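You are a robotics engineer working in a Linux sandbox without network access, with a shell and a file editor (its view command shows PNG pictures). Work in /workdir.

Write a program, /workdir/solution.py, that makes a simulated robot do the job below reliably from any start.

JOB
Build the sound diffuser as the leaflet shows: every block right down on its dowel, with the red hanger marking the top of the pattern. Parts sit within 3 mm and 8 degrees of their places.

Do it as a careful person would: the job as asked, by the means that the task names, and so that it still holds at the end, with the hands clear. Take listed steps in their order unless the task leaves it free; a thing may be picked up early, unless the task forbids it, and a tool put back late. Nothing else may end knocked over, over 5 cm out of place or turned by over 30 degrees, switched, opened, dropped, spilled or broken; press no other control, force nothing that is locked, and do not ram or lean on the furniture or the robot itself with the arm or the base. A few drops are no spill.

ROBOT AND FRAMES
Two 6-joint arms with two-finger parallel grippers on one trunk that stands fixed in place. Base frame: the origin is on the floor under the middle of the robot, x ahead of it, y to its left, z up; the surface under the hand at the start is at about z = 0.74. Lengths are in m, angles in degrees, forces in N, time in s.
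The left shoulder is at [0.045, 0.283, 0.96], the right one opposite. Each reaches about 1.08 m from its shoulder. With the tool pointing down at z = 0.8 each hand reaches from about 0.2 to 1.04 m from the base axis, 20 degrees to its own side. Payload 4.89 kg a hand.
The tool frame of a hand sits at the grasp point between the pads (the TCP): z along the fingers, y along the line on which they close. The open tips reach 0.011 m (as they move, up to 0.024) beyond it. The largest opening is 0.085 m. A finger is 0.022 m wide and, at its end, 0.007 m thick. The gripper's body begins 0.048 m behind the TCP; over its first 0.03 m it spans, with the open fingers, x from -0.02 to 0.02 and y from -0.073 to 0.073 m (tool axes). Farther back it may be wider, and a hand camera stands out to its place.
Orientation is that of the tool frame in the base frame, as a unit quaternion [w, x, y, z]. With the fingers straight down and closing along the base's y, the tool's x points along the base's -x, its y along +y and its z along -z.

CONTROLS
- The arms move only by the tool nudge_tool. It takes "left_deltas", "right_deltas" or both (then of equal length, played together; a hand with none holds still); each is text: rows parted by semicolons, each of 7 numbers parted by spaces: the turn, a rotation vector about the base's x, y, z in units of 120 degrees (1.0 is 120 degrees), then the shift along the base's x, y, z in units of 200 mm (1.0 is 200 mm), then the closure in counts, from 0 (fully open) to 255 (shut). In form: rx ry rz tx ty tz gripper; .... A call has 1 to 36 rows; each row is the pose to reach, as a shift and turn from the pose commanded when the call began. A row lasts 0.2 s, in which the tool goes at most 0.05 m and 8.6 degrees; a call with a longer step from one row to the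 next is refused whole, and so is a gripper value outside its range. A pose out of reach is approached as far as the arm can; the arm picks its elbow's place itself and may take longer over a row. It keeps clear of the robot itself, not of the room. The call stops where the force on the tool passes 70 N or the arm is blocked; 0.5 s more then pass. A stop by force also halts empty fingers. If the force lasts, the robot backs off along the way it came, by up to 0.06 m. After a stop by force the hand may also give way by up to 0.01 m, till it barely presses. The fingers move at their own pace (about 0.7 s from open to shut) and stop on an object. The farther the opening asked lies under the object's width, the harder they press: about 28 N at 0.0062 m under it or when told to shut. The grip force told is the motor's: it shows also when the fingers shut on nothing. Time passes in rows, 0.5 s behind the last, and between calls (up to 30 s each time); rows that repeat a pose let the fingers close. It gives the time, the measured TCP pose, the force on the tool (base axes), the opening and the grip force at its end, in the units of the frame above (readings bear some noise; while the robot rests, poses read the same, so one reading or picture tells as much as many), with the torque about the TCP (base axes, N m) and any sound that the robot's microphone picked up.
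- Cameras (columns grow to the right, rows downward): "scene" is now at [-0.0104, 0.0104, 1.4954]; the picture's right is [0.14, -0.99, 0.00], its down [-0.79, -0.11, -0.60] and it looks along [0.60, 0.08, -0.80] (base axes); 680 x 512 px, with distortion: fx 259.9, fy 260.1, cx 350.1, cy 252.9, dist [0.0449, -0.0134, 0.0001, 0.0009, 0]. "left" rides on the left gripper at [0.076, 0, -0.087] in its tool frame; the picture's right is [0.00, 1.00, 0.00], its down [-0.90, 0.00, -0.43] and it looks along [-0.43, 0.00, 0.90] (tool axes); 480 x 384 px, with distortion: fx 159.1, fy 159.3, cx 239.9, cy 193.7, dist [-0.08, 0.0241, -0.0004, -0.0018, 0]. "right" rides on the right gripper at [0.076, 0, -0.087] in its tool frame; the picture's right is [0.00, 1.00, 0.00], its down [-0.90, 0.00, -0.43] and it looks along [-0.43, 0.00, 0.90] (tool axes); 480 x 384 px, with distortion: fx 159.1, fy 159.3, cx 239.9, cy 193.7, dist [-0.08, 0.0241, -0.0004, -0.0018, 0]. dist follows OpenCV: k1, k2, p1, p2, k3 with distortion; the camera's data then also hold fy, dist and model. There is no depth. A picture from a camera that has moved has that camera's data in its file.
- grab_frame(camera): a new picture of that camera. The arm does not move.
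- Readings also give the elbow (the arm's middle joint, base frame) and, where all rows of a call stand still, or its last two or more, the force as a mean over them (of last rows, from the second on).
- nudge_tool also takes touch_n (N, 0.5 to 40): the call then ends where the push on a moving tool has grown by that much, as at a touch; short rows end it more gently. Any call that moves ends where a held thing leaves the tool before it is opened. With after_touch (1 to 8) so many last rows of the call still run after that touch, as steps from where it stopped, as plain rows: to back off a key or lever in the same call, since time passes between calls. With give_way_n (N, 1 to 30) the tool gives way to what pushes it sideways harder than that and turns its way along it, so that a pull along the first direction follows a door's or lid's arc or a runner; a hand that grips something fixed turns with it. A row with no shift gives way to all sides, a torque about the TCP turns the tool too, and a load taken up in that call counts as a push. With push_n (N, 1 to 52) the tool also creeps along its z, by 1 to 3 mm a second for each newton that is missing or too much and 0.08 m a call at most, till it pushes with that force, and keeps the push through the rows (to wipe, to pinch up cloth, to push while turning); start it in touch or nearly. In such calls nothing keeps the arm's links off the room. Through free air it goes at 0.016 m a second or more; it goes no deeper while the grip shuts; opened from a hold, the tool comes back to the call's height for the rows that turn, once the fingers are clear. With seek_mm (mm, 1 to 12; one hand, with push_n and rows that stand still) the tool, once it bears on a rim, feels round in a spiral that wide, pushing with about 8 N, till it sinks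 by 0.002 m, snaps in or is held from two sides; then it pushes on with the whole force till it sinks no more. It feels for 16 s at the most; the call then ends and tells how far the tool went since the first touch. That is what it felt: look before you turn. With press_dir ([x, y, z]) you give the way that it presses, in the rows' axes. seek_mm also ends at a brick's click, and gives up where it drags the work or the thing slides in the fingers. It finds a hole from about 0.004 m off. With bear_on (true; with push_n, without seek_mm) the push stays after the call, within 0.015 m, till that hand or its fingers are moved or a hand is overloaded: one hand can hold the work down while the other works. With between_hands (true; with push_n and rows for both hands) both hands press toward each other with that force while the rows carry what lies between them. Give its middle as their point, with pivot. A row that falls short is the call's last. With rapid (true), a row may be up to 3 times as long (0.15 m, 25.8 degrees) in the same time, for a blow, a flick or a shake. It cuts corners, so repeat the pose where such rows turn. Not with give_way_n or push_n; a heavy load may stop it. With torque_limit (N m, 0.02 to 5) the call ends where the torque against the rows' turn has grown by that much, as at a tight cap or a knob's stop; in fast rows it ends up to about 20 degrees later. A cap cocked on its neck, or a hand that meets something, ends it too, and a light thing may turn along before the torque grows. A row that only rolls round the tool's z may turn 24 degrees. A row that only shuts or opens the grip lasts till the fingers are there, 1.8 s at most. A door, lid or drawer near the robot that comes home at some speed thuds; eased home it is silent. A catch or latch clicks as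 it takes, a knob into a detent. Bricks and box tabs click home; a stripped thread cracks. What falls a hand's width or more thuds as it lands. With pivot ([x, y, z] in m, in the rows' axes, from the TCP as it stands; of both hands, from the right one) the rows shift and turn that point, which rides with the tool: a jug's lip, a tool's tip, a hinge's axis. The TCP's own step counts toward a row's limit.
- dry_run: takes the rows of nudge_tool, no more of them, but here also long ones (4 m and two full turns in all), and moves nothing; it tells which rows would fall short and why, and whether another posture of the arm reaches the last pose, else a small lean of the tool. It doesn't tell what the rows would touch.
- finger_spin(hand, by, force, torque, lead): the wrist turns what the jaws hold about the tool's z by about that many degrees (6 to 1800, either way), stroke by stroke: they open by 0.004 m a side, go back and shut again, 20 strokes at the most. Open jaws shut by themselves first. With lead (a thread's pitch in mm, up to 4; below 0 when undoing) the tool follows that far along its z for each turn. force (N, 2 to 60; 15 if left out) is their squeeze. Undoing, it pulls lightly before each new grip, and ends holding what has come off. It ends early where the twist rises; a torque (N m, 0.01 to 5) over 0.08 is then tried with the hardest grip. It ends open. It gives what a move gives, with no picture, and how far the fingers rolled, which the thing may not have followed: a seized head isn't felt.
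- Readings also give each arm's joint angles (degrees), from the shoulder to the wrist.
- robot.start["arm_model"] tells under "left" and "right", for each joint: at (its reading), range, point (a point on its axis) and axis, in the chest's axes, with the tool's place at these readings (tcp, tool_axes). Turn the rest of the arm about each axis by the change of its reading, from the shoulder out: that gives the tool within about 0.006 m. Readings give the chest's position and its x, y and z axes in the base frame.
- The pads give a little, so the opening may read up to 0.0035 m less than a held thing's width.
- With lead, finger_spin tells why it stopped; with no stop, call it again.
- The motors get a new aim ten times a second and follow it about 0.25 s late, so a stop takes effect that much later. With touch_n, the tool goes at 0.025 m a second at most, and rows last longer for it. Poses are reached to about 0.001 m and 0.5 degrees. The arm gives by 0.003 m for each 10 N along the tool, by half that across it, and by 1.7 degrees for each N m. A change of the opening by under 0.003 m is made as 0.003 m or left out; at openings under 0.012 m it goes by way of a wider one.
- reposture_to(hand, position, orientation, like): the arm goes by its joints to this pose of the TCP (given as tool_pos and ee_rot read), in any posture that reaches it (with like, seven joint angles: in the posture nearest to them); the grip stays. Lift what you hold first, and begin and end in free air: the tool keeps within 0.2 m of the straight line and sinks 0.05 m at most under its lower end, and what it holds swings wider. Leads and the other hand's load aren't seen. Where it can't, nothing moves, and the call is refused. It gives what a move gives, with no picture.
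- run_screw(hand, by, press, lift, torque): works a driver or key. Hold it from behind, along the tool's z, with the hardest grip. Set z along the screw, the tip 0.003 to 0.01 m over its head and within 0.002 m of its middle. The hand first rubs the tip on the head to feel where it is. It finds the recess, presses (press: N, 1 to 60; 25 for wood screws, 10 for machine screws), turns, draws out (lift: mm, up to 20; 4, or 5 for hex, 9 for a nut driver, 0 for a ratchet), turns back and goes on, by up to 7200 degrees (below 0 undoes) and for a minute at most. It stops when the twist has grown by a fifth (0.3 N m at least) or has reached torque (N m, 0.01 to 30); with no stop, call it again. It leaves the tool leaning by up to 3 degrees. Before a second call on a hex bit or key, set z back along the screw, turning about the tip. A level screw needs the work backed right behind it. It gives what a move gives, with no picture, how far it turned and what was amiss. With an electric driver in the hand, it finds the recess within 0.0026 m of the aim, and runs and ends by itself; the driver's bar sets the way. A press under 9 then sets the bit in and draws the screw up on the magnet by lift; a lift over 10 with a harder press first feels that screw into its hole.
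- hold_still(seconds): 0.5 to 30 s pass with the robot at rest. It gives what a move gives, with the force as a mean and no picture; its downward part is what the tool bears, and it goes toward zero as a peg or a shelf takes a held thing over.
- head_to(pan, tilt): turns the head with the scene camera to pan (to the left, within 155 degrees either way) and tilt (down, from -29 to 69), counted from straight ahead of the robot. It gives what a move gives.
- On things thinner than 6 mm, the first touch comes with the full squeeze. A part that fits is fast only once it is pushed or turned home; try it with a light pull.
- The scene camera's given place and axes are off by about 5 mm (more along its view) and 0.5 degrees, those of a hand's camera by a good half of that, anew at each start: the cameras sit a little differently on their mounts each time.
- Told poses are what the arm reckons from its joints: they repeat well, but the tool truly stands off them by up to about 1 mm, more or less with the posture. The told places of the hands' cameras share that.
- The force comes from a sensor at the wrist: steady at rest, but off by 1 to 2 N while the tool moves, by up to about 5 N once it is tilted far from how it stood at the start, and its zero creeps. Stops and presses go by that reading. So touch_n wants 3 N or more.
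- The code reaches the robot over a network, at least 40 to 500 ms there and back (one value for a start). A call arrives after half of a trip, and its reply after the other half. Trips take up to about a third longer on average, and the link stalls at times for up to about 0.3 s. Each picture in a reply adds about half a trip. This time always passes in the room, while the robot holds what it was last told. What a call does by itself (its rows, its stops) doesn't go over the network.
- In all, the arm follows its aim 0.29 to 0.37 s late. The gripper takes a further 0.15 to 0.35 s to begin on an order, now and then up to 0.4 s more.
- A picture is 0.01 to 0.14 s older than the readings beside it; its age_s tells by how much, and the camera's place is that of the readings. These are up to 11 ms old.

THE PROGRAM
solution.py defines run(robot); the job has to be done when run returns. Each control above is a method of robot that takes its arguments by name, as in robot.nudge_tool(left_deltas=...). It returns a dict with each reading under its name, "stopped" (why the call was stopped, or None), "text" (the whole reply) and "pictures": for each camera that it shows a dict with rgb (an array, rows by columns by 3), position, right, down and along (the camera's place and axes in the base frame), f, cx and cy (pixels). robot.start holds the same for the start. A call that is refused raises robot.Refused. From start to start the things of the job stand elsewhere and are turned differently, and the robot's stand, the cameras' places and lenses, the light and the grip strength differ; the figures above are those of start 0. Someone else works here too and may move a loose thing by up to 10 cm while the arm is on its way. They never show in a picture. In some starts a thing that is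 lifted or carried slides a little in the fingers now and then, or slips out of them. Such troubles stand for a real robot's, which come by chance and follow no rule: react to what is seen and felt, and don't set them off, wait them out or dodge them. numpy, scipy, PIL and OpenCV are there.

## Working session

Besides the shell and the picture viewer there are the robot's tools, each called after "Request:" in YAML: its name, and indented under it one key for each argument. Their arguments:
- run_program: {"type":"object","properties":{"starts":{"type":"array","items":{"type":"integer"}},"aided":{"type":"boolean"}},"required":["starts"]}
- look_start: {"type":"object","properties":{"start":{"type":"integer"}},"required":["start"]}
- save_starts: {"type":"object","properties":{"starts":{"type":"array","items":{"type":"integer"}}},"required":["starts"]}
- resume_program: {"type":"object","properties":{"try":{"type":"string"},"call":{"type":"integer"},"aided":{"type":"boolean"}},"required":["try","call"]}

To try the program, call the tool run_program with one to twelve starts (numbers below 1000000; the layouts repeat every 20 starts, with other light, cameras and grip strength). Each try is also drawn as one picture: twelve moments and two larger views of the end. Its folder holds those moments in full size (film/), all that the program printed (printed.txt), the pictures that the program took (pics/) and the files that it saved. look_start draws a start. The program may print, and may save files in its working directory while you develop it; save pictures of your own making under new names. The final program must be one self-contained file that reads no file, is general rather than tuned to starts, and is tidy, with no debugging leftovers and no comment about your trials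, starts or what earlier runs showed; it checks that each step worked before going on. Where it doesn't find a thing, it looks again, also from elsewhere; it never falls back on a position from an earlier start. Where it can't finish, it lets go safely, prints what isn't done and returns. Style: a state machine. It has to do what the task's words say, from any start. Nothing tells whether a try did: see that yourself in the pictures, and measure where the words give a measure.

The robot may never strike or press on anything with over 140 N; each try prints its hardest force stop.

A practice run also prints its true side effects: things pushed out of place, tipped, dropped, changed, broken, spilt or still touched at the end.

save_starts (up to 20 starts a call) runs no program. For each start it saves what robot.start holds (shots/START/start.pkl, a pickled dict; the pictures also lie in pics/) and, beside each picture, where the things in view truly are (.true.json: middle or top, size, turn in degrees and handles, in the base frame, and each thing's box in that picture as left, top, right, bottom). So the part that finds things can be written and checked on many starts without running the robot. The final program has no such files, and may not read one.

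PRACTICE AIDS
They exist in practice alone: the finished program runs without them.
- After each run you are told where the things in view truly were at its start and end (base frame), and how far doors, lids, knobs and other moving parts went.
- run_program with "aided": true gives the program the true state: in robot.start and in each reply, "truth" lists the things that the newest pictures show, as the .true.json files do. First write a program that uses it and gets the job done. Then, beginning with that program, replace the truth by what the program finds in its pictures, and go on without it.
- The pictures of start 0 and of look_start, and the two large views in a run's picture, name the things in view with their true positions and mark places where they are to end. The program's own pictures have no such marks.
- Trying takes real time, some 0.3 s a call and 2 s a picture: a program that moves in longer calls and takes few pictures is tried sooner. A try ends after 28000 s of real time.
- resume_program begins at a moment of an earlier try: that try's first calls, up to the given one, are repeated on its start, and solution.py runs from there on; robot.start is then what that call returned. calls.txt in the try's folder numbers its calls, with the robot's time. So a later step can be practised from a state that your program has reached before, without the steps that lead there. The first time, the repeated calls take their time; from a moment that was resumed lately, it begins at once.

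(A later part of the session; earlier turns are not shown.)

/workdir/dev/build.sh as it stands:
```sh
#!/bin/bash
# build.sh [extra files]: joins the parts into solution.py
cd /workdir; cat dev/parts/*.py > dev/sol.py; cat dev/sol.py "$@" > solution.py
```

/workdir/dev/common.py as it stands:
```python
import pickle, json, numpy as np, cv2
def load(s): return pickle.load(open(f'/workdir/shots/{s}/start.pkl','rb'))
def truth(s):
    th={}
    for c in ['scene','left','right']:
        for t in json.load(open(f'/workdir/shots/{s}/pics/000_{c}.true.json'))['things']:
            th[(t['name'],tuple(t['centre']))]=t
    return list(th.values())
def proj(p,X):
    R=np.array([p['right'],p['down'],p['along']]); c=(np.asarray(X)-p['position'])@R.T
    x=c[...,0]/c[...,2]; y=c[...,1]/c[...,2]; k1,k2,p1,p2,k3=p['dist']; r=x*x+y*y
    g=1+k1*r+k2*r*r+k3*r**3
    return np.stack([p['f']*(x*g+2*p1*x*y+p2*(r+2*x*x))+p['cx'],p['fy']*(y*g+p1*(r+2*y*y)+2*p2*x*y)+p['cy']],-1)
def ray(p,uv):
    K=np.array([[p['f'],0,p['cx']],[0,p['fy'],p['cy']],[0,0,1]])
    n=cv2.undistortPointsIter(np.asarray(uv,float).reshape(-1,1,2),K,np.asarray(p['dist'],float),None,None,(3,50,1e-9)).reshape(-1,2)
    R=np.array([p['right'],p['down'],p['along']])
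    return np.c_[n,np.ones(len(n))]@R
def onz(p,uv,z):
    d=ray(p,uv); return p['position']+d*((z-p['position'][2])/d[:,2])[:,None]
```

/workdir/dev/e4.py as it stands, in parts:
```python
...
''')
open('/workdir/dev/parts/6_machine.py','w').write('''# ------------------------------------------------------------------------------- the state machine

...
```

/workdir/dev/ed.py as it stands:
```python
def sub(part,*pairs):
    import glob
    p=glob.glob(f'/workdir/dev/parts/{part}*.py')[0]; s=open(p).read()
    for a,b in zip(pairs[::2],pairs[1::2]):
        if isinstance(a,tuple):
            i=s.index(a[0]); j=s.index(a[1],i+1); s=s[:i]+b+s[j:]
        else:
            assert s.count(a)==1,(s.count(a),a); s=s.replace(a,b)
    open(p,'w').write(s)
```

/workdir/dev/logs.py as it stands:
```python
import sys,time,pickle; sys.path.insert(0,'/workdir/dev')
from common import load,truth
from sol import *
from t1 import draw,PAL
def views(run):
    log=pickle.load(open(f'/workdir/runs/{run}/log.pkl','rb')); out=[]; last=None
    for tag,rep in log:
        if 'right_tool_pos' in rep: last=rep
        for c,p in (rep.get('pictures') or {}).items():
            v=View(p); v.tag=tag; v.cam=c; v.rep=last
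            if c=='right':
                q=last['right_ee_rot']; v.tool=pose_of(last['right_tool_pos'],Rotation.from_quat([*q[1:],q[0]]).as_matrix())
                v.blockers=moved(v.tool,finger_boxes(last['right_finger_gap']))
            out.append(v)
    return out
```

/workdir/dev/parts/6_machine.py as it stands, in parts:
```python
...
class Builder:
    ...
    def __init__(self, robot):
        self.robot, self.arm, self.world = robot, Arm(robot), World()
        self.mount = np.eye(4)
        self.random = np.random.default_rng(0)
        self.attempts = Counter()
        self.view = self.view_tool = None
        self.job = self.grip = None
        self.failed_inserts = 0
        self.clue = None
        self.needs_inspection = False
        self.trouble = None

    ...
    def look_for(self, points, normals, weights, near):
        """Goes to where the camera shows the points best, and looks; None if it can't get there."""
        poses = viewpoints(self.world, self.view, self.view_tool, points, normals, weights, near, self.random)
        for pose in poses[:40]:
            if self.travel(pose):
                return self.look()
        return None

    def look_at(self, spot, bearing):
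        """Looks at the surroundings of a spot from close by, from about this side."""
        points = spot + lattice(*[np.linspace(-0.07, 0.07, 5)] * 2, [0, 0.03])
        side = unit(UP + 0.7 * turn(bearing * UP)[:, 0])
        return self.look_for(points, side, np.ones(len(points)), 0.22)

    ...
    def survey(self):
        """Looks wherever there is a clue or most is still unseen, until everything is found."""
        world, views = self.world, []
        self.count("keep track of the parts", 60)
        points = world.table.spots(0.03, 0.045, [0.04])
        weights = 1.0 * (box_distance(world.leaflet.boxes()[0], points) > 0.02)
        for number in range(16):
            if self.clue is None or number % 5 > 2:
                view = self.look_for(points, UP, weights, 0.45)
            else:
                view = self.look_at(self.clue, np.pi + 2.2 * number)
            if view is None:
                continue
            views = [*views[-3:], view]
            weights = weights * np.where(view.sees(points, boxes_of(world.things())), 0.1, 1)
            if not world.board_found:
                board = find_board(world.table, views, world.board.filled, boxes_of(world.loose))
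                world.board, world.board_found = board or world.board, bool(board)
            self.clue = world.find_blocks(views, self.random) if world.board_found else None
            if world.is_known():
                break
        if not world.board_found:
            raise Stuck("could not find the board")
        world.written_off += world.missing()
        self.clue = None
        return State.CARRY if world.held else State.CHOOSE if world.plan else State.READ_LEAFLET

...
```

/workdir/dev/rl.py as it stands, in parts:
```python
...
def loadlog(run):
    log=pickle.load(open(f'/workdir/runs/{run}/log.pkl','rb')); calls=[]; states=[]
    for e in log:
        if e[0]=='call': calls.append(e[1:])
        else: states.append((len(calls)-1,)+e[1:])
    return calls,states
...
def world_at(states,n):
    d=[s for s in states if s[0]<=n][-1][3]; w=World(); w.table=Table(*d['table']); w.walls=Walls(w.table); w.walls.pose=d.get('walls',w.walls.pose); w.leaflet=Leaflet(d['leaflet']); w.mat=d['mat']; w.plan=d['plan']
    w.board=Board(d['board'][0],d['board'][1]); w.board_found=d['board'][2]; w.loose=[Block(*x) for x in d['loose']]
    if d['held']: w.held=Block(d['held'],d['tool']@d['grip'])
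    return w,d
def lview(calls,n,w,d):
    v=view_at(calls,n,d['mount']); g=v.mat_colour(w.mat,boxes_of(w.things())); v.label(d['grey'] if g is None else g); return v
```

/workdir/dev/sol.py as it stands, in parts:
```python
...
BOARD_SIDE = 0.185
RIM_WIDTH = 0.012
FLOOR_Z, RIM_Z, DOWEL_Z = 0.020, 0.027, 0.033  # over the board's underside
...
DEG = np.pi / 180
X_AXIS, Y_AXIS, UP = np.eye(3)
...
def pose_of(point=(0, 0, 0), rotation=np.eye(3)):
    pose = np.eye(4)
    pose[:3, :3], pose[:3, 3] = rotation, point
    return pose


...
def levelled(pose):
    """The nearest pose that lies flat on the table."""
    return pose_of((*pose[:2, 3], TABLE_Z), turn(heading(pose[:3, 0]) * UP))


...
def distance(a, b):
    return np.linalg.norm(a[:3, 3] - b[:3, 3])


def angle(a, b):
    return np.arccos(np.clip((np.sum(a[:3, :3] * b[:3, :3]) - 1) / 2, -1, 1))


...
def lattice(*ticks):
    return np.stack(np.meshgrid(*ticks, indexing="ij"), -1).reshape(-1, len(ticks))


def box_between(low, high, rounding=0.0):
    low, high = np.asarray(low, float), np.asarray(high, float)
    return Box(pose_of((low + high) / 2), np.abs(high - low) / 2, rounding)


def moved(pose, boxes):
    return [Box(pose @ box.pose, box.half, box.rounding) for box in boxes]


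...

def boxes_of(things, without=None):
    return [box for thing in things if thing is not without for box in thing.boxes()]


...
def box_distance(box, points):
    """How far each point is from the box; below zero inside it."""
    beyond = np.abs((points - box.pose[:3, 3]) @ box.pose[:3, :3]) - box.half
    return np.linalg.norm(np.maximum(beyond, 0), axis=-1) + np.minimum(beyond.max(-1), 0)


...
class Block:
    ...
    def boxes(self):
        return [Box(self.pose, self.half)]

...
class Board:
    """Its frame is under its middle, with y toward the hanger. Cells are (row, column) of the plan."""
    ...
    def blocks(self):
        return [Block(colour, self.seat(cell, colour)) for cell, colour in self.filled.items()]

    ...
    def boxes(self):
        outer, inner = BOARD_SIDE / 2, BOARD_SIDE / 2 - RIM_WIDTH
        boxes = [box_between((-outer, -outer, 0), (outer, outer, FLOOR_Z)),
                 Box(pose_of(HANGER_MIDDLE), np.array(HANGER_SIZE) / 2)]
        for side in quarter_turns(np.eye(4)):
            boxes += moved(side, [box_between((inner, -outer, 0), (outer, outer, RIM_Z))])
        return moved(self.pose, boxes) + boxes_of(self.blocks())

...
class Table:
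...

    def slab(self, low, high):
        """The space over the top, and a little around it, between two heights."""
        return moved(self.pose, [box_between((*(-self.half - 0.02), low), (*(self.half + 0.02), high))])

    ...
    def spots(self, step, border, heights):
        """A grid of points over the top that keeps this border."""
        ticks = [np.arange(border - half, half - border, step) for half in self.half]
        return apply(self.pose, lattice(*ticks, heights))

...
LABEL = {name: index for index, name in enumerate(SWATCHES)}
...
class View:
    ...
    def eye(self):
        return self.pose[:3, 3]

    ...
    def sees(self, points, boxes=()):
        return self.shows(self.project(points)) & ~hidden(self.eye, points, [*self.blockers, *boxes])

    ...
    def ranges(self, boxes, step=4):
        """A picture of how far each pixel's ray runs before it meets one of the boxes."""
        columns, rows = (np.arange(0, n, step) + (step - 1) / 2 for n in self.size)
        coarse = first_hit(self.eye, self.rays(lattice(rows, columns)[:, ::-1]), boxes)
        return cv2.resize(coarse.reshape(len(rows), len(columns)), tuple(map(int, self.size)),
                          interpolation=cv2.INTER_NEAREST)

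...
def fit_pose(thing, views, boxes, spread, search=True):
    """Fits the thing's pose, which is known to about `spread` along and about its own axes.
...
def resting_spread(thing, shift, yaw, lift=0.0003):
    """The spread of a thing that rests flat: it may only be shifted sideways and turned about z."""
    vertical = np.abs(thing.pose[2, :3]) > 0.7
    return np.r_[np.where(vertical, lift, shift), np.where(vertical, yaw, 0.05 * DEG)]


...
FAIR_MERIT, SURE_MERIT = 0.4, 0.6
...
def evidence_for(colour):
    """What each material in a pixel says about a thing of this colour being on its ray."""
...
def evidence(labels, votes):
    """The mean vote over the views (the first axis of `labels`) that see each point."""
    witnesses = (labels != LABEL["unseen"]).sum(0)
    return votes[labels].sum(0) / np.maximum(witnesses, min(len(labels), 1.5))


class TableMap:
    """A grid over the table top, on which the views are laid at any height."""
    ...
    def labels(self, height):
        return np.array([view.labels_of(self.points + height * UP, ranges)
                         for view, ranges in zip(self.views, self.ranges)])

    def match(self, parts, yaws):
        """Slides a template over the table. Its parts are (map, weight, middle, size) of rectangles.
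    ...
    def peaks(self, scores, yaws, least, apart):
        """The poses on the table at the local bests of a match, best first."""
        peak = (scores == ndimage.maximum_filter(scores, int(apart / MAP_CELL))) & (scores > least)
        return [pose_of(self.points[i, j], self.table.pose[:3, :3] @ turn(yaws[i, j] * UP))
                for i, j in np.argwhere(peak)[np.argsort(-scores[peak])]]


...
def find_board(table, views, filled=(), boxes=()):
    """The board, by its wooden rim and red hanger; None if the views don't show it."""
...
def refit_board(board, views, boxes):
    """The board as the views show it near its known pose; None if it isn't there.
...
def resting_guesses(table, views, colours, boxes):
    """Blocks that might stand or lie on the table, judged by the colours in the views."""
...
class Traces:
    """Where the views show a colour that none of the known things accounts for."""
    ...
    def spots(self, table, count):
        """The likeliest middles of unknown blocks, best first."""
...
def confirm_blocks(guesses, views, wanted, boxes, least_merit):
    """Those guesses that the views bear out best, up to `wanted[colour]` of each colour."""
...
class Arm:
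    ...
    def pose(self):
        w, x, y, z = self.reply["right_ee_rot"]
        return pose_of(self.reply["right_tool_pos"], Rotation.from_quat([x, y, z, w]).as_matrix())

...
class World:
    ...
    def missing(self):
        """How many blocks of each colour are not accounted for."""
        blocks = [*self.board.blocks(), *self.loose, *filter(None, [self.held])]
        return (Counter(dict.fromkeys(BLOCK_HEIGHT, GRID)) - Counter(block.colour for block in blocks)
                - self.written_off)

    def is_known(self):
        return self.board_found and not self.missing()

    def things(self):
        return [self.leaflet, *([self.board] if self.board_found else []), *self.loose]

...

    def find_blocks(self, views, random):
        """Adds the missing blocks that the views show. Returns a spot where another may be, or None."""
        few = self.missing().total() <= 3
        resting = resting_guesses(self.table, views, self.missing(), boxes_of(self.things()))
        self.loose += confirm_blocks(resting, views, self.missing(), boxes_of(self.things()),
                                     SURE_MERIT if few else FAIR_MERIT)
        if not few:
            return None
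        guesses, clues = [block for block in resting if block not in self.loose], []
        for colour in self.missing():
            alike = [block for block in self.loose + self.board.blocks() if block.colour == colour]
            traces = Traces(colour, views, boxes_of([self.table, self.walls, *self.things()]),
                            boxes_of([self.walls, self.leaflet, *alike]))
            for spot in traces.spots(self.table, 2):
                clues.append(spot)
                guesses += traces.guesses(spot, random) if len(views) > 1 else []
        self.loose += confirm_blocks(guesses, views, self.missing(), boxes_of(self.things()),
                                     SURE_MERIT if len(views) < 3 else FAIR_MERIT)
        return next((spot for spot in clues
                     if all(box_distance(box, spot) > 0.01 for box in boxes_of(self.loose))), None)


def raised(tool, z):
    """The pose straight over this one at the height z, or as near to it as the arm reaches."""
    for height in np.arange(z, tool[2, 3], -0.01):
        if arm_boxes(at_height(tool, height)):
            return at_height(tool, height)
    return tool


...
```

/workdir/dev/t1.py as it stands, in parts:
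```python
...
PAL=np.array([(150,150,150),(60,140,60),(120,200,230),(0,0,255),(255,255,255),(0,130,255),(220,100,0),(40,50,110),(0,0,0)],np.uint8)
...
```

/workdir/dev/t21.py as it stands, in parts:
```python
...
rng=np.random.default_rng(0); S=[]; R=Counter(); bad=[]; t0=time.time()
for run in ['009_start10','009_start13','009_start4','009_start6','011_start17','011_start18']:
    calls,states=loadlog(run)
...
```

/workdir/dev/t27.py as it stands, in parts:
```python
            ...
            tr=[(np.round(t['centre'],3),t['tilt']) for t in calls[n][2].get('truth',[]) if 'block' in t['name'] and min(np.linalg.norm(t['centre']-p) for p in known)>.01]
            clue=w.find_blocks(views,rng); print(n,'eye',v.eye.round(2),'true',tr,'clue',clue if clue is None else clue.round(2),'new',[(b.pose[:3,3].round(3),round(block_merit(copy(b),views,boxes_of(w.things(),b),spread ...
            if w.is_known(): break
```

View /workdir/pics/a.png

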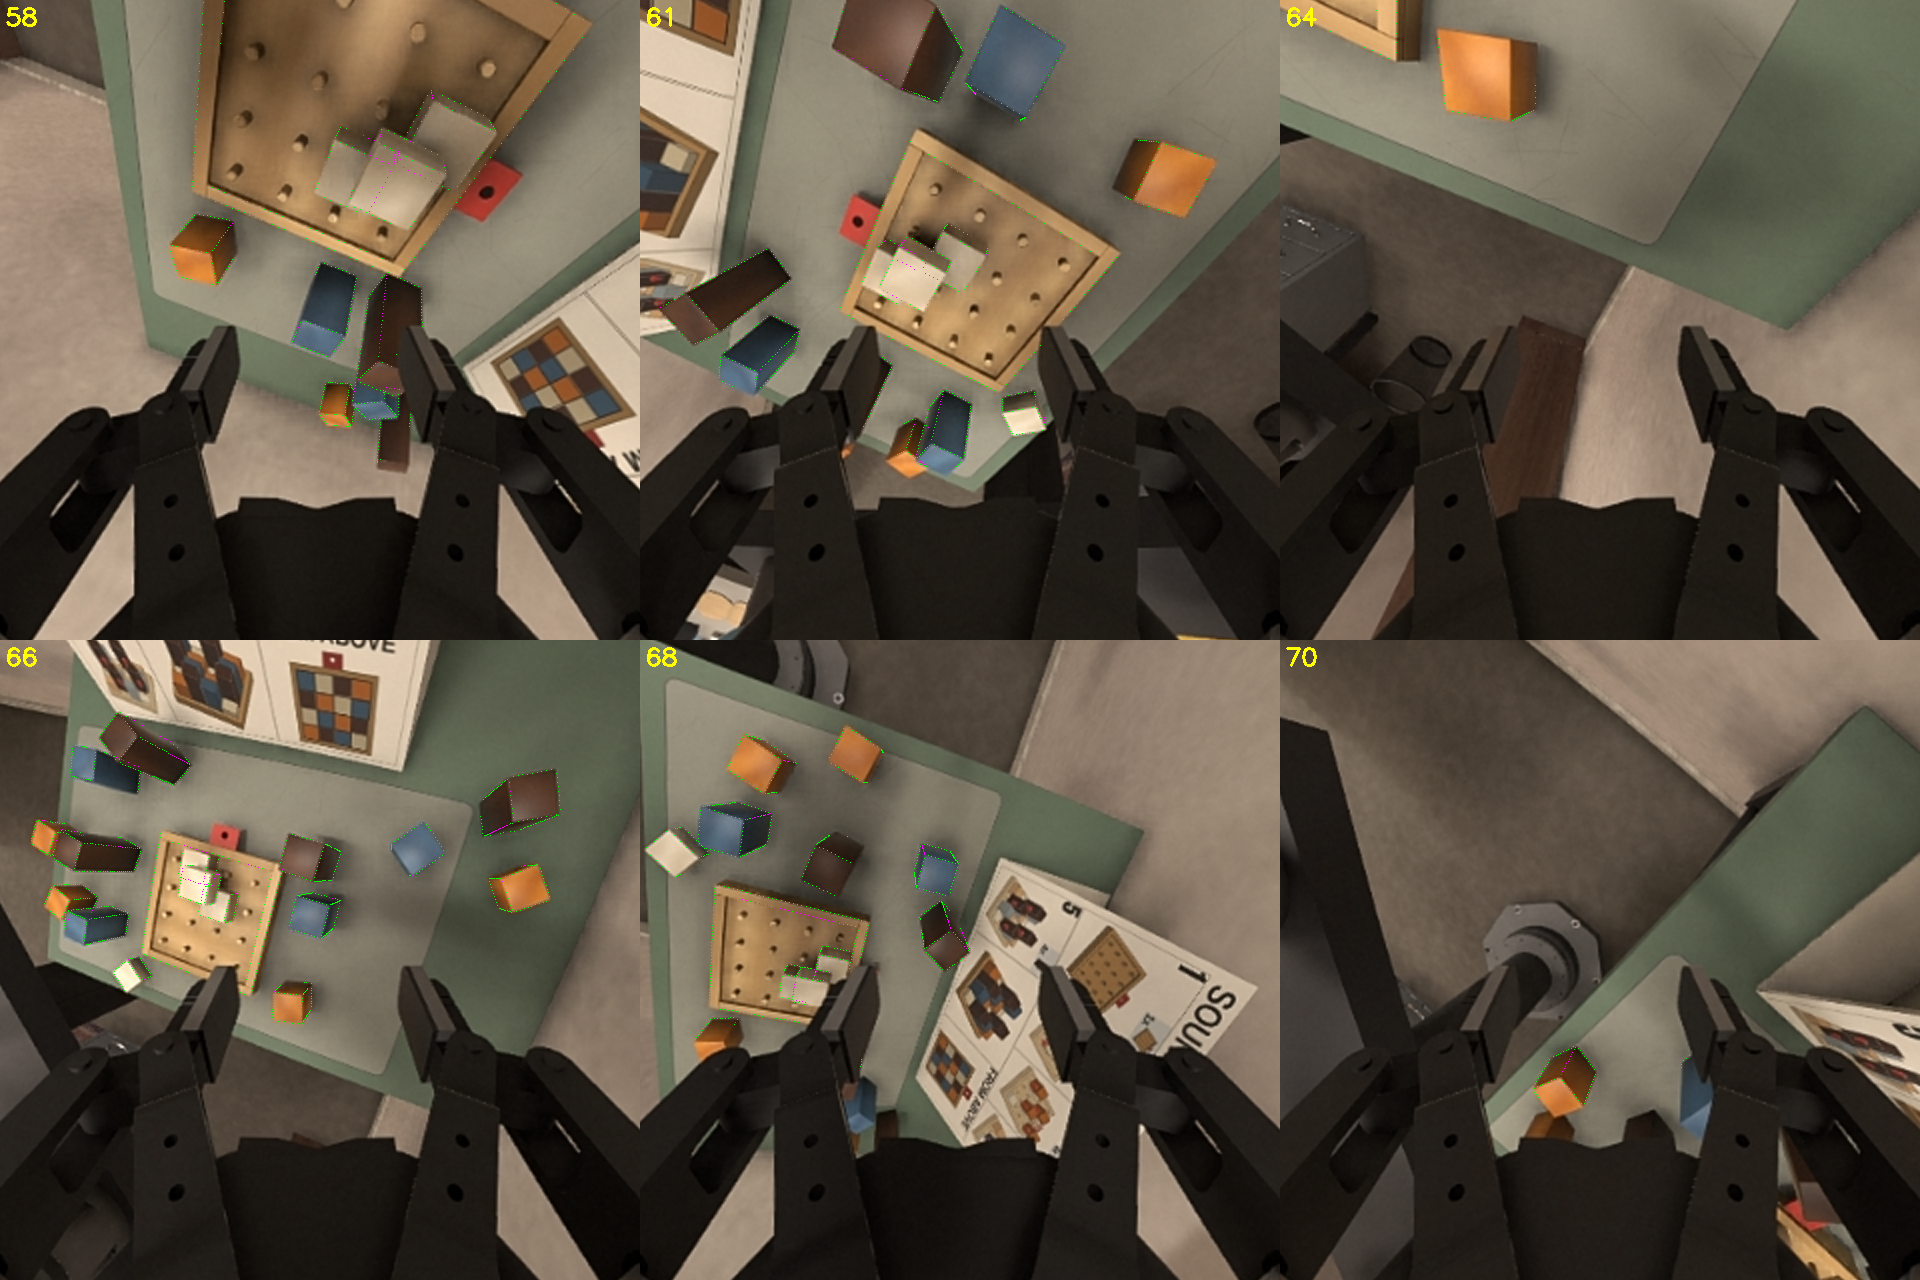

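```bash
cd /workdir/dev; python - <<'E'
from ed import sub
sub('5',('    def find_blocks','def raised'),'''    def find_blocks(self, views, least_merit, random):
        """Adds the missing blocks that the views show. Returns spots where others may be.

        Blocks that don't rest flat on the table are looked for only once few are missing.
        """
        few = self.missing().total() <= 3
        resting = resting_guesses(self.table, views, self.missing(), boxes_of(self.things()))
        self.loose += confirm_blocks(resting, views, self.missing(), boxes_of(self.things()),
                                     SURE_MERIT if few else FAIR_MERIT)
        if not few:
            return []
        guesses, clues = [block for block in resting if block not in self.loose], []
        known = boxes_of([self.walls, *self.things()]) + self.table.slab(-0.1, 0, -0.025)
        for colour in self.missing():
            alike = [block for block in self.loose + self.board.blocks() if block.colour == colour]
            traces = Traces(colour, views, known, boxes_of([self.walls, self.leaflet, *alike]))
            for spot in traces.spots(self.table, 2):
                clues.append(spot)
                guesses += traces.guesses(spot, random) if len(views) > 1 else []
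        self.loose += confirm_blocks(guesses, views, self.missing(), boxes_of(self.things()), least_merit)
        return [spot for spot in clues if all(box_distance(box, spot) > 0.01 for box in boxes_of(self.loose))]


''')
sub('1',('    def slab','    def boxes'),'''    def slab(self, low, high, border=0.02):
        """The space over the top and a border around it, between two heights."""
        return moved(self.pose, [box_between((*(-self.half - border), low), (*(self.half + border), high))])

''')
sub('6',('''        for number in range(16):''','''        if not world.board_found:
            raise'''),'''        clue, self.last_seen = self.last_seen, None
        anchor = world.board.pose[:3, 3] if clue is None else clue
        for number in range(16):
            if clue is None or number % 5 > 2:
                view = self.look_for(points, UP, weights, 0.45)
            else:
                view = self.look_at(clue, np.pi + 2.2 * number)
            if view is None:
                continue
            views = [*views[-3:], view]
            weights = weights * np.where(view.sees(points, boxes_of(world.things())), 0.1, 1)
            if not world.board_found:
                board = find_board(world.table, views, world.board.filled, boxes_of(world.loose))
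                world.board, world.board_found = board or world.board, bool(board)
            if world.board_found:
                clues = world.find_blocks(views, SURE_MERIT if number < 4 else FAIR_MERIT, self.random)
                clue = min(clues, key=lambda spot: np.linalg.norm(spot - anchor), default=None)
            if world.is_known():
                break
''','''        world.written_off += world.missing()
        self.clue = None
''','''        world.written_off += world.missing()
''')
import re
p='/workdir/dev/parts/6_machine.py'; s=open(p).read().replace('self.clue','self.last_seen'); open(p,'w').write(s)
E
./build.sh dev/rec.py; sed -i 's/clue=w.find_blocks(views,rng)/clue=np.array(w.find_blocks(views,.6,rng))/' t27.py; for s in 19 18 8 15 17; do python t27.py 011_start$s | cut -c1-330; done
```

```text
-- 77 {'white': 1} lost at [ 0.59 -0.06]
58 eye [0.52 0.   0.97] true [(array([ 0.595, -0.031,  0.797]), 0)] clue [[ 0.63 -0.04  0.77]] new [] 0.2s
61 eye [ 0.68 -0.12  1.02] true [(array([ 0.595, -0.031,  0.797]), 0)] clue [[ 0.6  -0.03  0.81]] new [] 0.8s
64 eye [ 0.7  -0.25  0.98] true [(array([ 0.595, -0.031,  0.797]), 0)] clue [] new [(array([ 0.595, -0.03 ,  0.797]), np.float64(0.82))] 1.2s
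-- 136 {'orange': 1} lost at [ 0.64 -0.14]
134 eye [ 0.49 -0.11  0.95] true [(array([ 0.688, -0.096,  0.759]), 90)] clue [] new [] 0.2s
136 eye [0.44 0.05 1.17] true [(array([ 0.688, -0.096,  0.759]), 90)] clue [] new [(array([ 0.689, -0.095,  0.759]), np.float64(0.92))] 0.7s
-- 153 {'orange': 1} lost at [ 0.67 -0.04]
148 eye [0.63 0.   1.  ] true [(array([0.727, 0.038, 0.759]), 90)] clue [[0.73 0.04 0.75]
 [0.74 0.04 0.75]] new [] 0.2s
151 eye [ 0.75 -0.06  0.98] true [(array([0.727, 0.038, 0.759]), 90)] clue [[0.73 0.04 0.75]] new [] 0.9s
153 eye [0.67 0.09 0.96] true [(array([0.727, 0.038, 0.759]), 90)] clue [] new [(array([0.728, 0.039, 0.76 ]), np.float64(0.9))] 0.3s
-- 35 {'white': 1} lost at [0.63 0.06]
32 eye [0.56 0.12 0.98] true [(array([0.615, 0.04 , 0.779]), 90)] clue [[0.62 0.04 0.78]] new [] 0.2s
35 eye [ 0.67 -0.04  1.02] true [(array([0.615, 0.04 , 0.779]), 90)] clue [[0.61 0.05 0.79]] new [] 0.9s
-- 141 {'white': 1} lost at [0.58 0.07]
136 eye [0.51 0.11 1.  ] true [(array([ 0.642, -0.015,  0.772]), 0), (array([0.592, 0.02 , 0.78 ]), 18), (array([0.641, 0.042, 0.772]), 0)] clue [[ 0.59  0.02  0.77]
 [ 0.64 -0.03  0.77]] new [] 0.4s
139 eye [0.55 0.24 0.99] true [(array([ 0.642, -0.015,  0.772]), 0), (array([0.592, 0.02 , 0.78 ]), 18), (array([0.641, 0.042, 0.772]), 0)] clue [[0.32 0.03 0.75]
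 [0.59 0.02 0.77]] new [] 1.5s
141 eye [0.53 0.37 1.  ] true [(array([ 0.642, -0.015,  0.772]), 0), (array([0.592, 0.02 , 0.78 ]), 18), (array([0.641, 0.042, 0.772]), 0)] clue [[0.32 0.03 0.75]] new [(array([0.593, 0.02 , 0.779]), np.float64(0.77))] 2.0s
-- 237 {'white': 1} lost at [ 0.65 -0.15]
234 eye [ 0.53 -0.12  0.96] true [(array([ 0.642, -0.015,  0.772]), 0), (array([ 0.611, -0.071,  0.772]), 0), (array([0.641, 0.042, 0.772]), 0)] clue [[ 0.61 -0.07  0.77]] new [] 0.2s
237 eye [ 0.68 -0.13  1.  ] true [(array([ 0.642, -0.015,  0.772]), 0), (array([ 0.611, -0.071,  0.772]), 0), (array([0.641, 0.042, 0.772]), 0)] clue [] new [(array([ 0.612, -0.07 ,  0.772]), np.float64(0.82))] 0.8s
-- 48 {'white': 1} lost at [ 0.7  -0.05]
46 eye [ 0.65 -0.07  0.98] true [(array([ 0.804, -0.055,  0.759]), 90)] clue [[ 0.81 -0.05  0.75]] new [] 0.2s
48 eye [ 0.74 -0.12  0.99] true [(array([ 0.804, -0.055,  0.759]), 90)] clue [] new [(array([ 0.803, -0.055,  0.759]), np.float64(0.76))] 0.2s
-- 77 {'white': 1} lost at [ 0.73 -0.06]
67 eye [ 0.6  -0.08  0.95] true [(array([0.621, 0.017, 0.78 ]), 155)] clue [[0.62 0.02 0.77]
 [0.62 0.02 0.77]] new [] 0.3s
69 eye [ 0.74 -0.4   1.  ] true [(array([0.621, 0.017, 0.78 ]), 155)] clue [[0.62 0.02 0.77]
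 [0.62 0.02 0.77]] new [] 1.2s
72 eye [ 0.73 -0.27  0.97] true [(array([0.621, 0.017, 0.78 ]), 155)] clue [[0.62 0.02 0.77]
 [0.62 0.02 0.77]] new [] 1.7s
74 eye [0.53 0.11 1.09] true [(array([0.621, 0.017, 0.78 ]), 155)] clue [[0.62 0.01 0.78]] new [] 1.4s
77 eye [ 0.78 -0.09  1.16] true [(array([0.621, 0.017, 0.78 ]), 155)] clue [[0.63 0.02 0.78]] new [] 1.4s
-- 111 {'white': 1} lost at [ 0.66 -0.02]
107 eye [ 0.59 -0.05  0.99] true [(array([0.695, 0.009, 0.772]), 0)] clue [[0.7  0.01 0.77]] new [] 0.2s
109 eye [ 0.75 -0.06  1.01] true [(array([0.695, 0.009, 0.772]), 0)] clue [[0.7  0.01 0.77]] new [] 0.8s
111 eye [0.76 0.06 0.99] true [(array([0.695, 0.009, 0.772]), 0)] clue [] new [(array([0.694, 0.01 , 0.771]), np.float64(0.73))] 1.2s
-- 35 {'white': 1} lost at [0.63 0.09]
33 eye [0.61 0.05 1.  ] true [(array([0.612, 0.102, 0.782]), 12)] clue [[0.61 0.11 0.78]
 [0.61 0.11 0.78]] new [] 0.2s
35 eye [0.62 0.07 1.01] true [(array([0.612, 0.102, 0.782]), 12)] clue [] new [(array([0.612, 0.103, 0.782]), np.float64(0.86))] 0.8s
-- 81 {'white': 1} lost at [ 0.58 -0.02]
78 eye [0.5  0.01 0.99] true [(array([ 0.569, -0.031,  0.772]), 180)] clue [[ 0.57 -0.03  0.77]] new [] 0.2s
81 eye [ 0.62 -0.13  0.97] true [(array([ 0.569, -0.031,  0.772]), 180)] clue [] new [(array([ 0.57 , -0.029,  0.772]), np.float64(0.71))] 0.7s
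-- 125 {'white': 1} lost at [0.52 0.08]
125 eye [0.41 0.09 1.  ] true [(array([0.483, 0.112, 0.752]), 180)] clue [] new [(array([0.484, 0.113, 0.753]), np.float64(0.85))] 0.2s
-- 77 {'white': 1} lost at [ 0.59 -0.02]
75 eye [ 0.51 -0.02  1.  ] true [(array([ 0.586, -0.023,  0.772]), 0)] clue [[ 0.59 -0.02  0.77]] new [] 0.2s
77 eye [ 0.68 -0.1   1.  ] true [(array([ 0.586, -0.023,  0.772]), 0)] clue [] new [(array([ 0.586, -0.022,  0.772]), np.float64(0.73))] 0.9s
-- 127 {'orange': 1} lost at [0.61 0.07]
121 eye [0.54 0.01 0.97] true [(array([0.613, 0.064, 0.81 ]), 0)] clue [[0.64 0.07 0.77]
 [0.64 0.07 0.77]] new [] 0.2s
123 eye [0.67 0.02 1.  ] true [(array([0.613, 0.064, 0.81 ]), 0)] clue [] new [(array([0.613, 0.065, 0.81 ]), np.float64(0.92))] 0.8s
-- 158 {'orange': 1} lost at [0.66 0.03]
156 eye [0.6  0.03 1.  ] true [(array([0.657, 0.001, 0.788]), 88)] clue [[0.65 0.01 0.77]
 [0.66 0.01 0.77]] new [] 0.2s
158 eye [ 0.73 -0.05  1.01] true [(array([0.657, 0.001, 0.788]), 88)] clue [] new [(array([0.657, 0.002, 0.787]), np.float64(0.98))] 1.3s
```

```bash
cd /workdir/dev; sed -i "s/\['009_start10','009_start13','009_start4','009_start6','011_start17','011_start18'\]/['012_start23','012_start24','012_start26','012_start27','012_start29','011_start18']/" t21.py; python t21.py
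```

```text
90 0.97 112 6.527937524760708e-06
98 0.77 111 0.011570161487604381
105 0.76 112 0.011501536983500706
123 0.73 123 0.01220681065855857
131 0.74 120 0.015021529075904762
176 0.81 110 0.011496275242432533
183 0.78 112 0.011504815036981156
190 0.78 111 0.011530983975363009
208 0.73 122 0.011901074435459345
218 0.58 134 0.011528137606356986
225 0.6 135 0.011524689049283738
262 0.73 124 0.011806312221685992
269 0.74 121 0.011644999554422558
274 0.71 123 0.0165214322491835
292 0.72 122 0.012170664605743509
297 0.69 137 0.012106395986776628
103 [[  0.58   0.69   0.76   0.94   0.98   1.  ]
 [ 61.    62.04  73.6   94.   117.   175.8 ]]
[((np.float64(0.006), 'BAD'), 5), ((np.float64(0.006), 'ok'), 57), ((np.float64(0.012), 'BAD'), 11), ((np.float64(0.012), 'lost'), 3), ((np.float64(0.012), 'ok'), 50), ((np.float64(0.02), 'BAD'), 36), ((np.float64(0.02), 'lost'), 17), ((np.float64(0.02), 'ok'), 21), ((np.float64(0.04), 'BAD'), 7), ((np.float64(0.04), 'lost'), 61), ((np.float64(0.08), 'BAD'), 2), ((np.float64(0.08), 'lost'), 78)]
('012_start23', 37, np.float64(0.012), array([ 0.0113, -0.    ]), 1, np.float64(0.88), np.float64(1.0))
('012_start23', 52, np.float64(0.02), array([0.    , 0.0114]), 2, np.float64(0.79), np.float64(0.98))
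('012_start23', 78, np.float64(0.02), array([-0.0114,  0.0001]), 4, np.float64(0.69), np.float64(0.95))
('012_start23', 104, np.float64(0.02), array([-0.0068,  0.    ]), 6, np.float64(0.65), np.float64(1.0))
('012_start23', 117, np.float64(0.02), array([ 0.0113, -0.0001]), 7, np.float64(0.82), np.float64(1.0))
('012_start23', 189, np.float64(0.08), array([-0.0475,  0.046 ]), 12, np.float64(0.64), np.float64(1.0))
('012_start23', 228, np.float64(0.04), array([ 0.0519, -0.    ]), 15, np.float64(0.65), np.float64(0.99))
('012_start24', 26, np.float64(0.012), array([0.    , 0.0115]), 0, np.float64(0.78), np.float64(1.0))
('012_start24', 26, np.float64(0.02), array([0.    , 0.0028]), 0, np.float64(0.86), np.float64(1.0))
('012_start24', 26, np.float64(0.02), array([0.0116, 0.    ]), 0, np.float64(0.66), np.float64(1.0))
('012_start24', 39, np.float64(0.012), array([ 0.0113, -0.    ]), 1, np.float64(0.88), np.float64(0.99))
('012_start24', 39, np.float64(0.02), array([ 0.0016, -0.0001]), 1, np.float64(0.99), np.float64(0.99))
('012_start24', 65, np.float64(0.02), array([-0.    , -0.0114]), 3, np.float64(0.6), np.float64(0.93))
('012_start24', 141, np.float64(0.006), array([ 0.    , -0.0042]), 8, np.float64(0.71), np.float64(0.99))
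('012_start24', 141, np.float64(0.02), array([-0.0001,  0.0066]), 8, np.float64(0.71), np.float64(0.99))
('012_start24', 222, np.float64(0.012), array([0.0004, 0.0011]), 13, np.float64(0.89), np.float64(0.89))
('012_start24', 235, np.float64(0.02), array([-0.0009, -0.0005]), 14, np.float64(0.73), np.float64(0.81))
('012_start24', 248, np.float64(0.012), array([-0.0055, -0.    ]), 15, np.float64(0.82), np.float64(0.98))
('012_start26', 31, np.float64(0.04), array([-0.    ,  0.0379]), 0, np.float64(0.66), np.float64(1.0))
('012_start26', 44, np.float64(0.012), array([ 0.0112, -0.    ]), 1, np.float64(0.89), np.float64(1.0))
('012_start26', 44, np.float64(0.02), array([ 0.0112, -0.    ]), 1, np.float64(0.89), np.float64(1.0))
('012_start26', 44, np.float64(0.02), array([0.0113, 0.    ]), 1, np.float64(0.89), np.float64(1.0))
('012_start26', 57, np.float64(0.02), array([ 0.0001, -0.0111]), 2, np.float64(0.71), np.float64(0.99))
('012_start26', 83, np.float64(0.02), array([0.    , 0.0058]), 4, np.float64(0.59), np.float64(0.95))
('012_start26', 96, np.float64(0.02), array([ 0.    , -0.0116]), 5, np.float64(0.68), np.float64(0.99))
('012_start26', 96, np.float64(0.04), array([-0.0273,  0.    ]), 5, np.float64(0.61), np.float64(0.99))
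('012_start26', 109, np.float64(0.006), array([0.011, 0.   ]), 6, np.float64(0.94), np.float64(1.0))
('012_start26', 122, np.float64(0.02), array([0.   , 0.011]), 7, np.float64(0.82), np.float64(0.97))
('012_start26', 137, np.float64(0.02), array([-0.0001, -0.0114]), 8, np.float64(0.7), np.float64(1.0))
('012_start26', 150, np.float64(0.02), array([-0.    ,  0.0108]), 9, np.float64(0.87), np.float64(0.99))
('012_start26', 209, np.float64(0.02), array([0.0011, 0.0068]), 13, np.float64(0.62), np.float64(0.96))
('012_start26', 235, np.float64(0.04), array([-0.0351,  0.    ]), 15, np.float64(0.6), np.float64(0.99))
('012_start27', 26, np.float64(0.08), array([ 0.0001, -0.0775]), 0, np.float64(0.71), np.float64(1.0))
('012_start27', 26, np.float64(0.02), array([0.0115, 0.    ]), 0, np.float64(0.67), np.float64(1.0))
('012_start27', 39, np.float64(0.006), array([0.    , 0.0032]), 1, np.float64(1.0), np.float64(1.0))
('012_start27', 39, np.float64(0.012), array([-0.    ,  0.0114]), 1, np.float64(0.93), np.float64(1.0))
('012_start27', 39, np.float64(0.02), array([0.    , 0.0114]), 1, np.float64(0.93), np.float64(1.0))
('012_start27', 44, np.float64(0.012), array([-0.    ,  0.0113]), 1, np.float64(0.89), np.float64(0.97))
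('012_start27', 44, np.float64(0.02), array([-0.    ,  0.0166]), 1, np.float64(0.77), np.float64(0.97))
('012_start27', 44, np.float64(0.02), array([ 0.    , -0.0056]), 1, np.float64(0.79), np.float64(0.97))
('012_start27', 64, np.float64(0.02), array([-0.007,  0.   ]), 2, np.float64(0.64), np.float64(0.99))
('012_start27', 103, np.float64(0.02), array([0.0114, 0.    ]), 5, np.float64(0.7), np.float64(0.95))
('012_start27', 116, np.float64(0.006), array([ 0.0109, -0.    ]), 6, np.float64(0.94), np.float64(1.0))
('012_start27', 207, np.float64(0.02), array([-0.0006,  0.01  ]), 13, np.float64(0.68), np.float64(0.98))
('012_start27', 233, np.float64(0.04), array([-0.0317, -0.    ]), 15, np.float64(0.66), np.float64(0.98))
('012_start29', 37, np.float64(0.02), array([0.    , 0.0125]), 1, np.float64(0.91), np.float64(0.99))
('012_start29', 50, np.float64(0.012), array([0.0001, 0.0115]), 2, np.float64(0.75), np.float64(0.99))
('012_start29', 76, np.float64(0.02), array([0.    , 0.0058]), 4, np.float64(0.63), np.float64(0.95))
('012_start29', 102, np.float64(0.02), array([ 0.0111, -0.0001]), 6, np.float64(0.94), np.float64(1.0))
('012_start29', 102, np.float64(0.006), array([ 0.0111, -0.    ]), 6, np.float64(0.94), np.float64(1.0))
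('012_start29', 128, np.float64(0.02), array([ 0.0114, -0.0004]), 8, np.float64(0.7), np.float64(1.0))
('012_start29', 167, np.float64(0.02), array([-0.0078,  0.    ]), 11, np.float64(0.71), np.float64(0.99))
('012_start29', 182, np.float64(0.02), array([-0.    ,  0.0085]), 12, np.float64(0.63), np.float64(1.0))
('012_start29', 195, np.float64(0.02), array([-0.0008,  0.0096]), 13, np.float64(0.65), np.float64(0.93))
('012_start29', 208, np.float64(0.04), array([0.0036, 0.0586]), 14, np.float64(0.66), np.float64(0.84))
('012_start29', 221, np.float64(0.02), array([0.0082, 0.0001]), 15, np.float64(0.7), np.float64(0.97))
('012_start29', 227, np.float64(0.04), array([ 0.0474, -0.0006]), 15, np.float64(0.64), np.float64(0.99))
('011_start18', 27, np.float64(0.02), array([ 0.    , -0.0117]), 0, np.float64(0.9), np.float64(1.0))
('011_start18', 27, np.float64(0.012), array([-0.    ,  0.0028]), 0, np.float64(0.89), np.float64(1.0))
('011_start18', 64, np.float64(0.012), array([-0.    , -0.0114]), 0, np.float64(0.88), np.float64(1.0))
('011_start18', 64, np.float64(0.02), array([-0.    , -0.0153]), 0, np.float64(0.89), np.float64(1.0))
50.10312843322754
```

```bash
cd /workdir/dev; python - <<'E'
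from ed import sub
sub('3',('def refit_board','def find_leaflet'),'''def refit_board(board, views, boxes):
    """The board as the views show it near its known pose; None if it isn't there.

    The two edges of its rim look alike, so the fit also starts from poses all around.
    """
    best, most = None, 0.0
    for shift in lattice(*[np.array([0, -1, 1, -2, 2]) * RIM_WIDTH / 2] * 2, [0]):
        trial = Board(levelled(board.pose) @ pose_of(shift), board.filled)
        support, count = fit_pose(trial, views, boxes + boxes_of(trial.blocks()),
                                  resting_spread(trial, 0.002, 0.7 * DEG, 0.0006))
        still = distance(trial.pose, board.pose) < 0.002
        if not shift.any() and (count < 25 or still and support > 0.95):
            return board if count < 25 else trial
        merit = support + 0.02 * still - 0.01 * shift.any()
        if count >= 25 and support > (0.5 if still else 0.8) and merit > most:
            best, most = trial, merit
    return best


''')
E
./build.sh dev/rec.py; python t21.py | tail -n +17 | sed 's/np.float64//g'
```

```text
103 [[  0.58   0.69   0.76   0.94   0.98   1.  ]
 [ 61.    62.04  73.6   94.   117.   175.8 ]]
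[(((0.006), 'ok'), 62), (((0.012), 'BAD'), 2), (((0.012), 'lost'), 2), (((0.012), 'ok'), 60), (((0.02), 'BAD'), 9), (((0.02), 'lost'), 34), (((0.02), 'ok'), 31), (((0.04), 'lost'), 68), (((0.08), 'lost'), 80)]
('012_start23', 52, (0.02), array([-0.0001,  0.0197]), 2, (0.61), (0.98))
('012_start23', 117, (0.02), array([ 0.0112, -0.0001]), 7, (0.82), (1.0))
('012_start24', 26, (0.02), array([0.    , 0.0028]), 0, (0.86), (1.0))
('012_start24', 39, (0.02), array([ 0.0113, -0.    ]), 1, (0.88), (0.99))
('012_start24', 222, (0.012), array([0.0004, 0.0011]), 13, (0.89), (0.89))
('012_start26', 44, (0.02), array([ 0.0112, -0.    ]), 1, (0.89), (1.0))
('012_start27', 44, (0.02), array([-0.    ,  0.0113]), 1, (0.89), (0.97))
('012_start27', 77, (0.02), array([-0.0116, -0.    ]), 3, (0.79), (0.93))
('012_start29', 102, (0.02), array([ 0.0111, -0.0001]), 6, (0.94), (1.0))
('012_start29', 208, (0.012), array([-0.0001, -0.0011]), 14, (0.84), (0.84))
('011_start18', 64, (0.02), array([ 0.    , -0.0152]), 0, (0.89), (1.0))
166.11132979393005
```

```bash
cd /workdir/dev; cat > t28.py <<'E'
from rl import *
import os
R=Counter()
for run in sorted(r for r in os.listdir('/workdir/runs') if r[:3] in('011','012')):
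    calls,states=loadlog(run)
    for i,s in enumerate(states):
        if s[1]=='INSPECT' and run!='011_start18':
            w,d=world_at(states,s[0]); V=[lview(calls,n,w,d) for n in range(states[i-1][0]+1,s[0]+1) if calls[n][0]=='grab_frame']; out=[]
            for views in [[v] for v in V]+[V[:2],V]:
                b=find_board(w.table,views,w.board.filled,boxes_of(w.loose)); out.append('-' if b is None else '%.1f/%.0f'%(distance(b.pose,w.board.pose)*1e3,angle(b.pose,w.board.pose)/DEG))
            print(run,s[0],len(w.board.filled),out)
        if s[1]=='CARRY' and s[2]=='INSERT' and run[:3]=='012':
            w,d=world_at(states,s[0]); v=lview(calls,s[0],w,d); v.blockers+=w.held.boxes(); v.labels[np.isfinite(v.ranges(w.held.boxes()))]=LABEL['unseen']
            f=refit_board(w.board,[v],boxes_of(w.loose)); R['lost' if f is None else 'ok' if distance(f.pose,w.board.pose)<.0007 else 'moved%.1f'%(distance(f.pose,w.board.pose)*1e3)]+=1
print(R)
E
python t28.py
```

```text
011_start15 53 0 ['0.7/0', '0.3/0', '0.2/0', '0.1/0', '0.0/0']
011_start15 100 1 ['0.3/0', '0.5/0', '0.4/0', '0.1/0', '0.1/0']
011_start16 70 2 ['0.4/0', '0.1/0', '0.3/0', '0.1/0', '0.0/0']
011_start16 90 2 ['0.1/0', '0.3/0', '0.1/0', '0.2/0', '0.0/0']
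011_start17 95 3 ['0.0/0', '0.7/0', '0.5/0', '0.1/0', '0.0/0']
011_start17 144 4 ['0.3/0', '1.0/0', '0.4/0', '0.1/0', '0.1/0']
011_start19 94 2 ['0.4/0', '0.5/0', '0.1/0', '0.1/0', '0.0/0']
011_start8 55 1 ['0.9/0', '0.9/0', '0.8/0', '0.8/0', '0.2/0']
011_start8 94 1 ['0.3/0', '0.6/0', '0.3/0', '0.1/0', '0.1/0']
011_start8 129 1 ['0.7/0', '1.0/0', '0.6/0', '0.4/0', '0.1/0']
012_start23 241 16 ['0.4/0', '0.5/0', '-', '0.4/0', '0.3/0']
012_start24 202 12 ['0.3/0', '0.2/0', '0.4/0', '0.2/0', '0.0/0']
012_start24 260 16 ['0.6/0', '-', '-', '0.5/0', '-']
012_start26 249 16 ['-', '-', '-', '-', '-']
012_start27 251 16 ['0.2/0', '0.3/0', '0.6/0', '0.1/0', '0.1/0']
012_start29 242 16 ['0.1/0', '-', '-', '-', '-']
Counter({'ok': 98, 'moved1.3': 1})
```

```bash
cd /workdir/dev; python - <<'E'
from ed import sub
sub('3','''def find_board(table, views, filled=(), boxes=()):
    """The board, by its wooden rim and red hanger; None if the views don't show it."""''','''def find_board(table, views, former=None, boxes=()):
    """The board, by its wooden rim and red hanger; None if the views don't show it.

    Where its blocks hide the hanger, it is taken to be turned about as the former board was.
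    """''',
('''        if max(red) > 0.06''','''    return None


def refit'''),'''        if max(red) > 0.06 and sorted(red)[-2] < 0.3 * max(red):
            pose = sides[int(np.argmax(red))]
        elif former and former.filled:
            pose = min(sides, key=lambda side: angle(side, former.pose))
        else:
            continue
        board = Board(pose, former.filled if former else ())
        spread = resting_spread(board, 0.003, 1.5 * DEG)
        if fit_pose(board, views, [*boxes, *boxes_of(board.blocks())], spread)[0] > 0.6 or not former:
            return board
''')
sub('6','find_board(world.table, views, world.board.filled, boxes_of(world.loose))','find_board(world.table, views, world.board, boxes_of(world.loose))')
E
./build.sh dev/rec.py; sed -i 's/w.board.filled,boxes_of/w.board,boxes_of/; s/ and run\[:3\]==.012.:/ and 0:/' t28.py; python t28.py | tail -8
```

```text
011_start8 129 1 ['0.7/0', '1.0/0', '0.6/0', '0.4/0', '0.1/0']
012_start23 241 16 ['0.4/0', '0.5/0', '1.1/0', '0.4/0', '0.3/0']
012_start24 202 12 ['0.3/0', '0.2/0', '0.4/0', '0.2/0', '0.0/0']
012_start24 260 16 ['0.6/0', '-', '-', '0.5/0', '-']
012_start26 249 16 ['-', '-', '-', '-', '-']
012_start27 251 16 ['0.2/0', '0.3/0', '0.6/0', '0.1/0', '0.1/0']
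012_start29 242 16 ['0.1/0', '-', '-', '-', '-']
Counter()
```

```bash
cd /workdir/dev; cat > t29.py <<'E'
from rl import *
from t1 import PAL
ims=[]
for run,m in (('012_start26',249),('012_start29',242)):
    calls,states=loadlog(run); w,d=world_at(states,m); V=[lview(calls,n,w,d) for n in range(m-7,m+1) if calls[n][0]=='grab_frame'][-3:]
    ims.append(np.hstack([np.vstack([v.rgb.astype(np.uint8)[:,:,::-1],np.array(PAL,np.uint8)[v.labels][:,:,::-1]]) for v in V]))
    for views in [[v] for v in V]+[V]:
        grid=TableMap(w.table,views); wood=evidence(grid.labels(RIM_Z),evidence_for('wood')); around=np.isin(grid.labels(0),(LABEL['mat'],LABEL['green'])).mean(0); parts=[]
        for axis, sign in itertools.product(np.eye(2), (-1, 1)):
            size = RIM_WIDTH * axis + BOARD_SIDE * (1 - axis)
            parts += [(wood, 0.25, sign * axis * (BOARD_SIDE - RIM_WIDTH) / 2, size),(wood, -0.1, sign * axis * (BOARD_SIDE / 2 + RIM_WIDTH), size),(around, 0.05, sign * axis * (BOARD_SIDE / 2 + 2 * RIM_WIDTH), size)]
        sc,y=grid.match(parts,np.arange(0,90,3)*DEG); P=grid.peaks(sc,y,.1,.1)[:3]; print(run,[(round(distance(p,w.board.pose)*1e3),round(float(sc.ravel()[np.linalg.norm(grid.points-p[:3,3],axis=-1).argmin()]),2)) for p in P])
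cv2.imwrite('/workdir/pics/a.png',cv2.resize(np.vstack(ims),None,fx=.8,fy=.8))
E
python t29.py
```

```text
012_start26 [(339, 0.39), (332, 0.25), (339, 0.21)]
012_start26 [(339, 0.39), (354, 0.33), (378, 0.25)]
012_start26 [(373, 0.26), (342, 0.23), (335, 0.23)]
012_start26 [(339, 0.4), (378, 0.24), (347, 0.2)]
012_start29 [(2, 0.43), (251, 0.17), (432, 0.17)]
012_start29 [(3, 0.22), (307, 0.16), (331, 0.16)]
012_start29 [(286, 0.28), (2, 0.27), (254, 0.23)]
012_start29 [(2, 0.32), (286, 0.21), (252, 0.16)]
```

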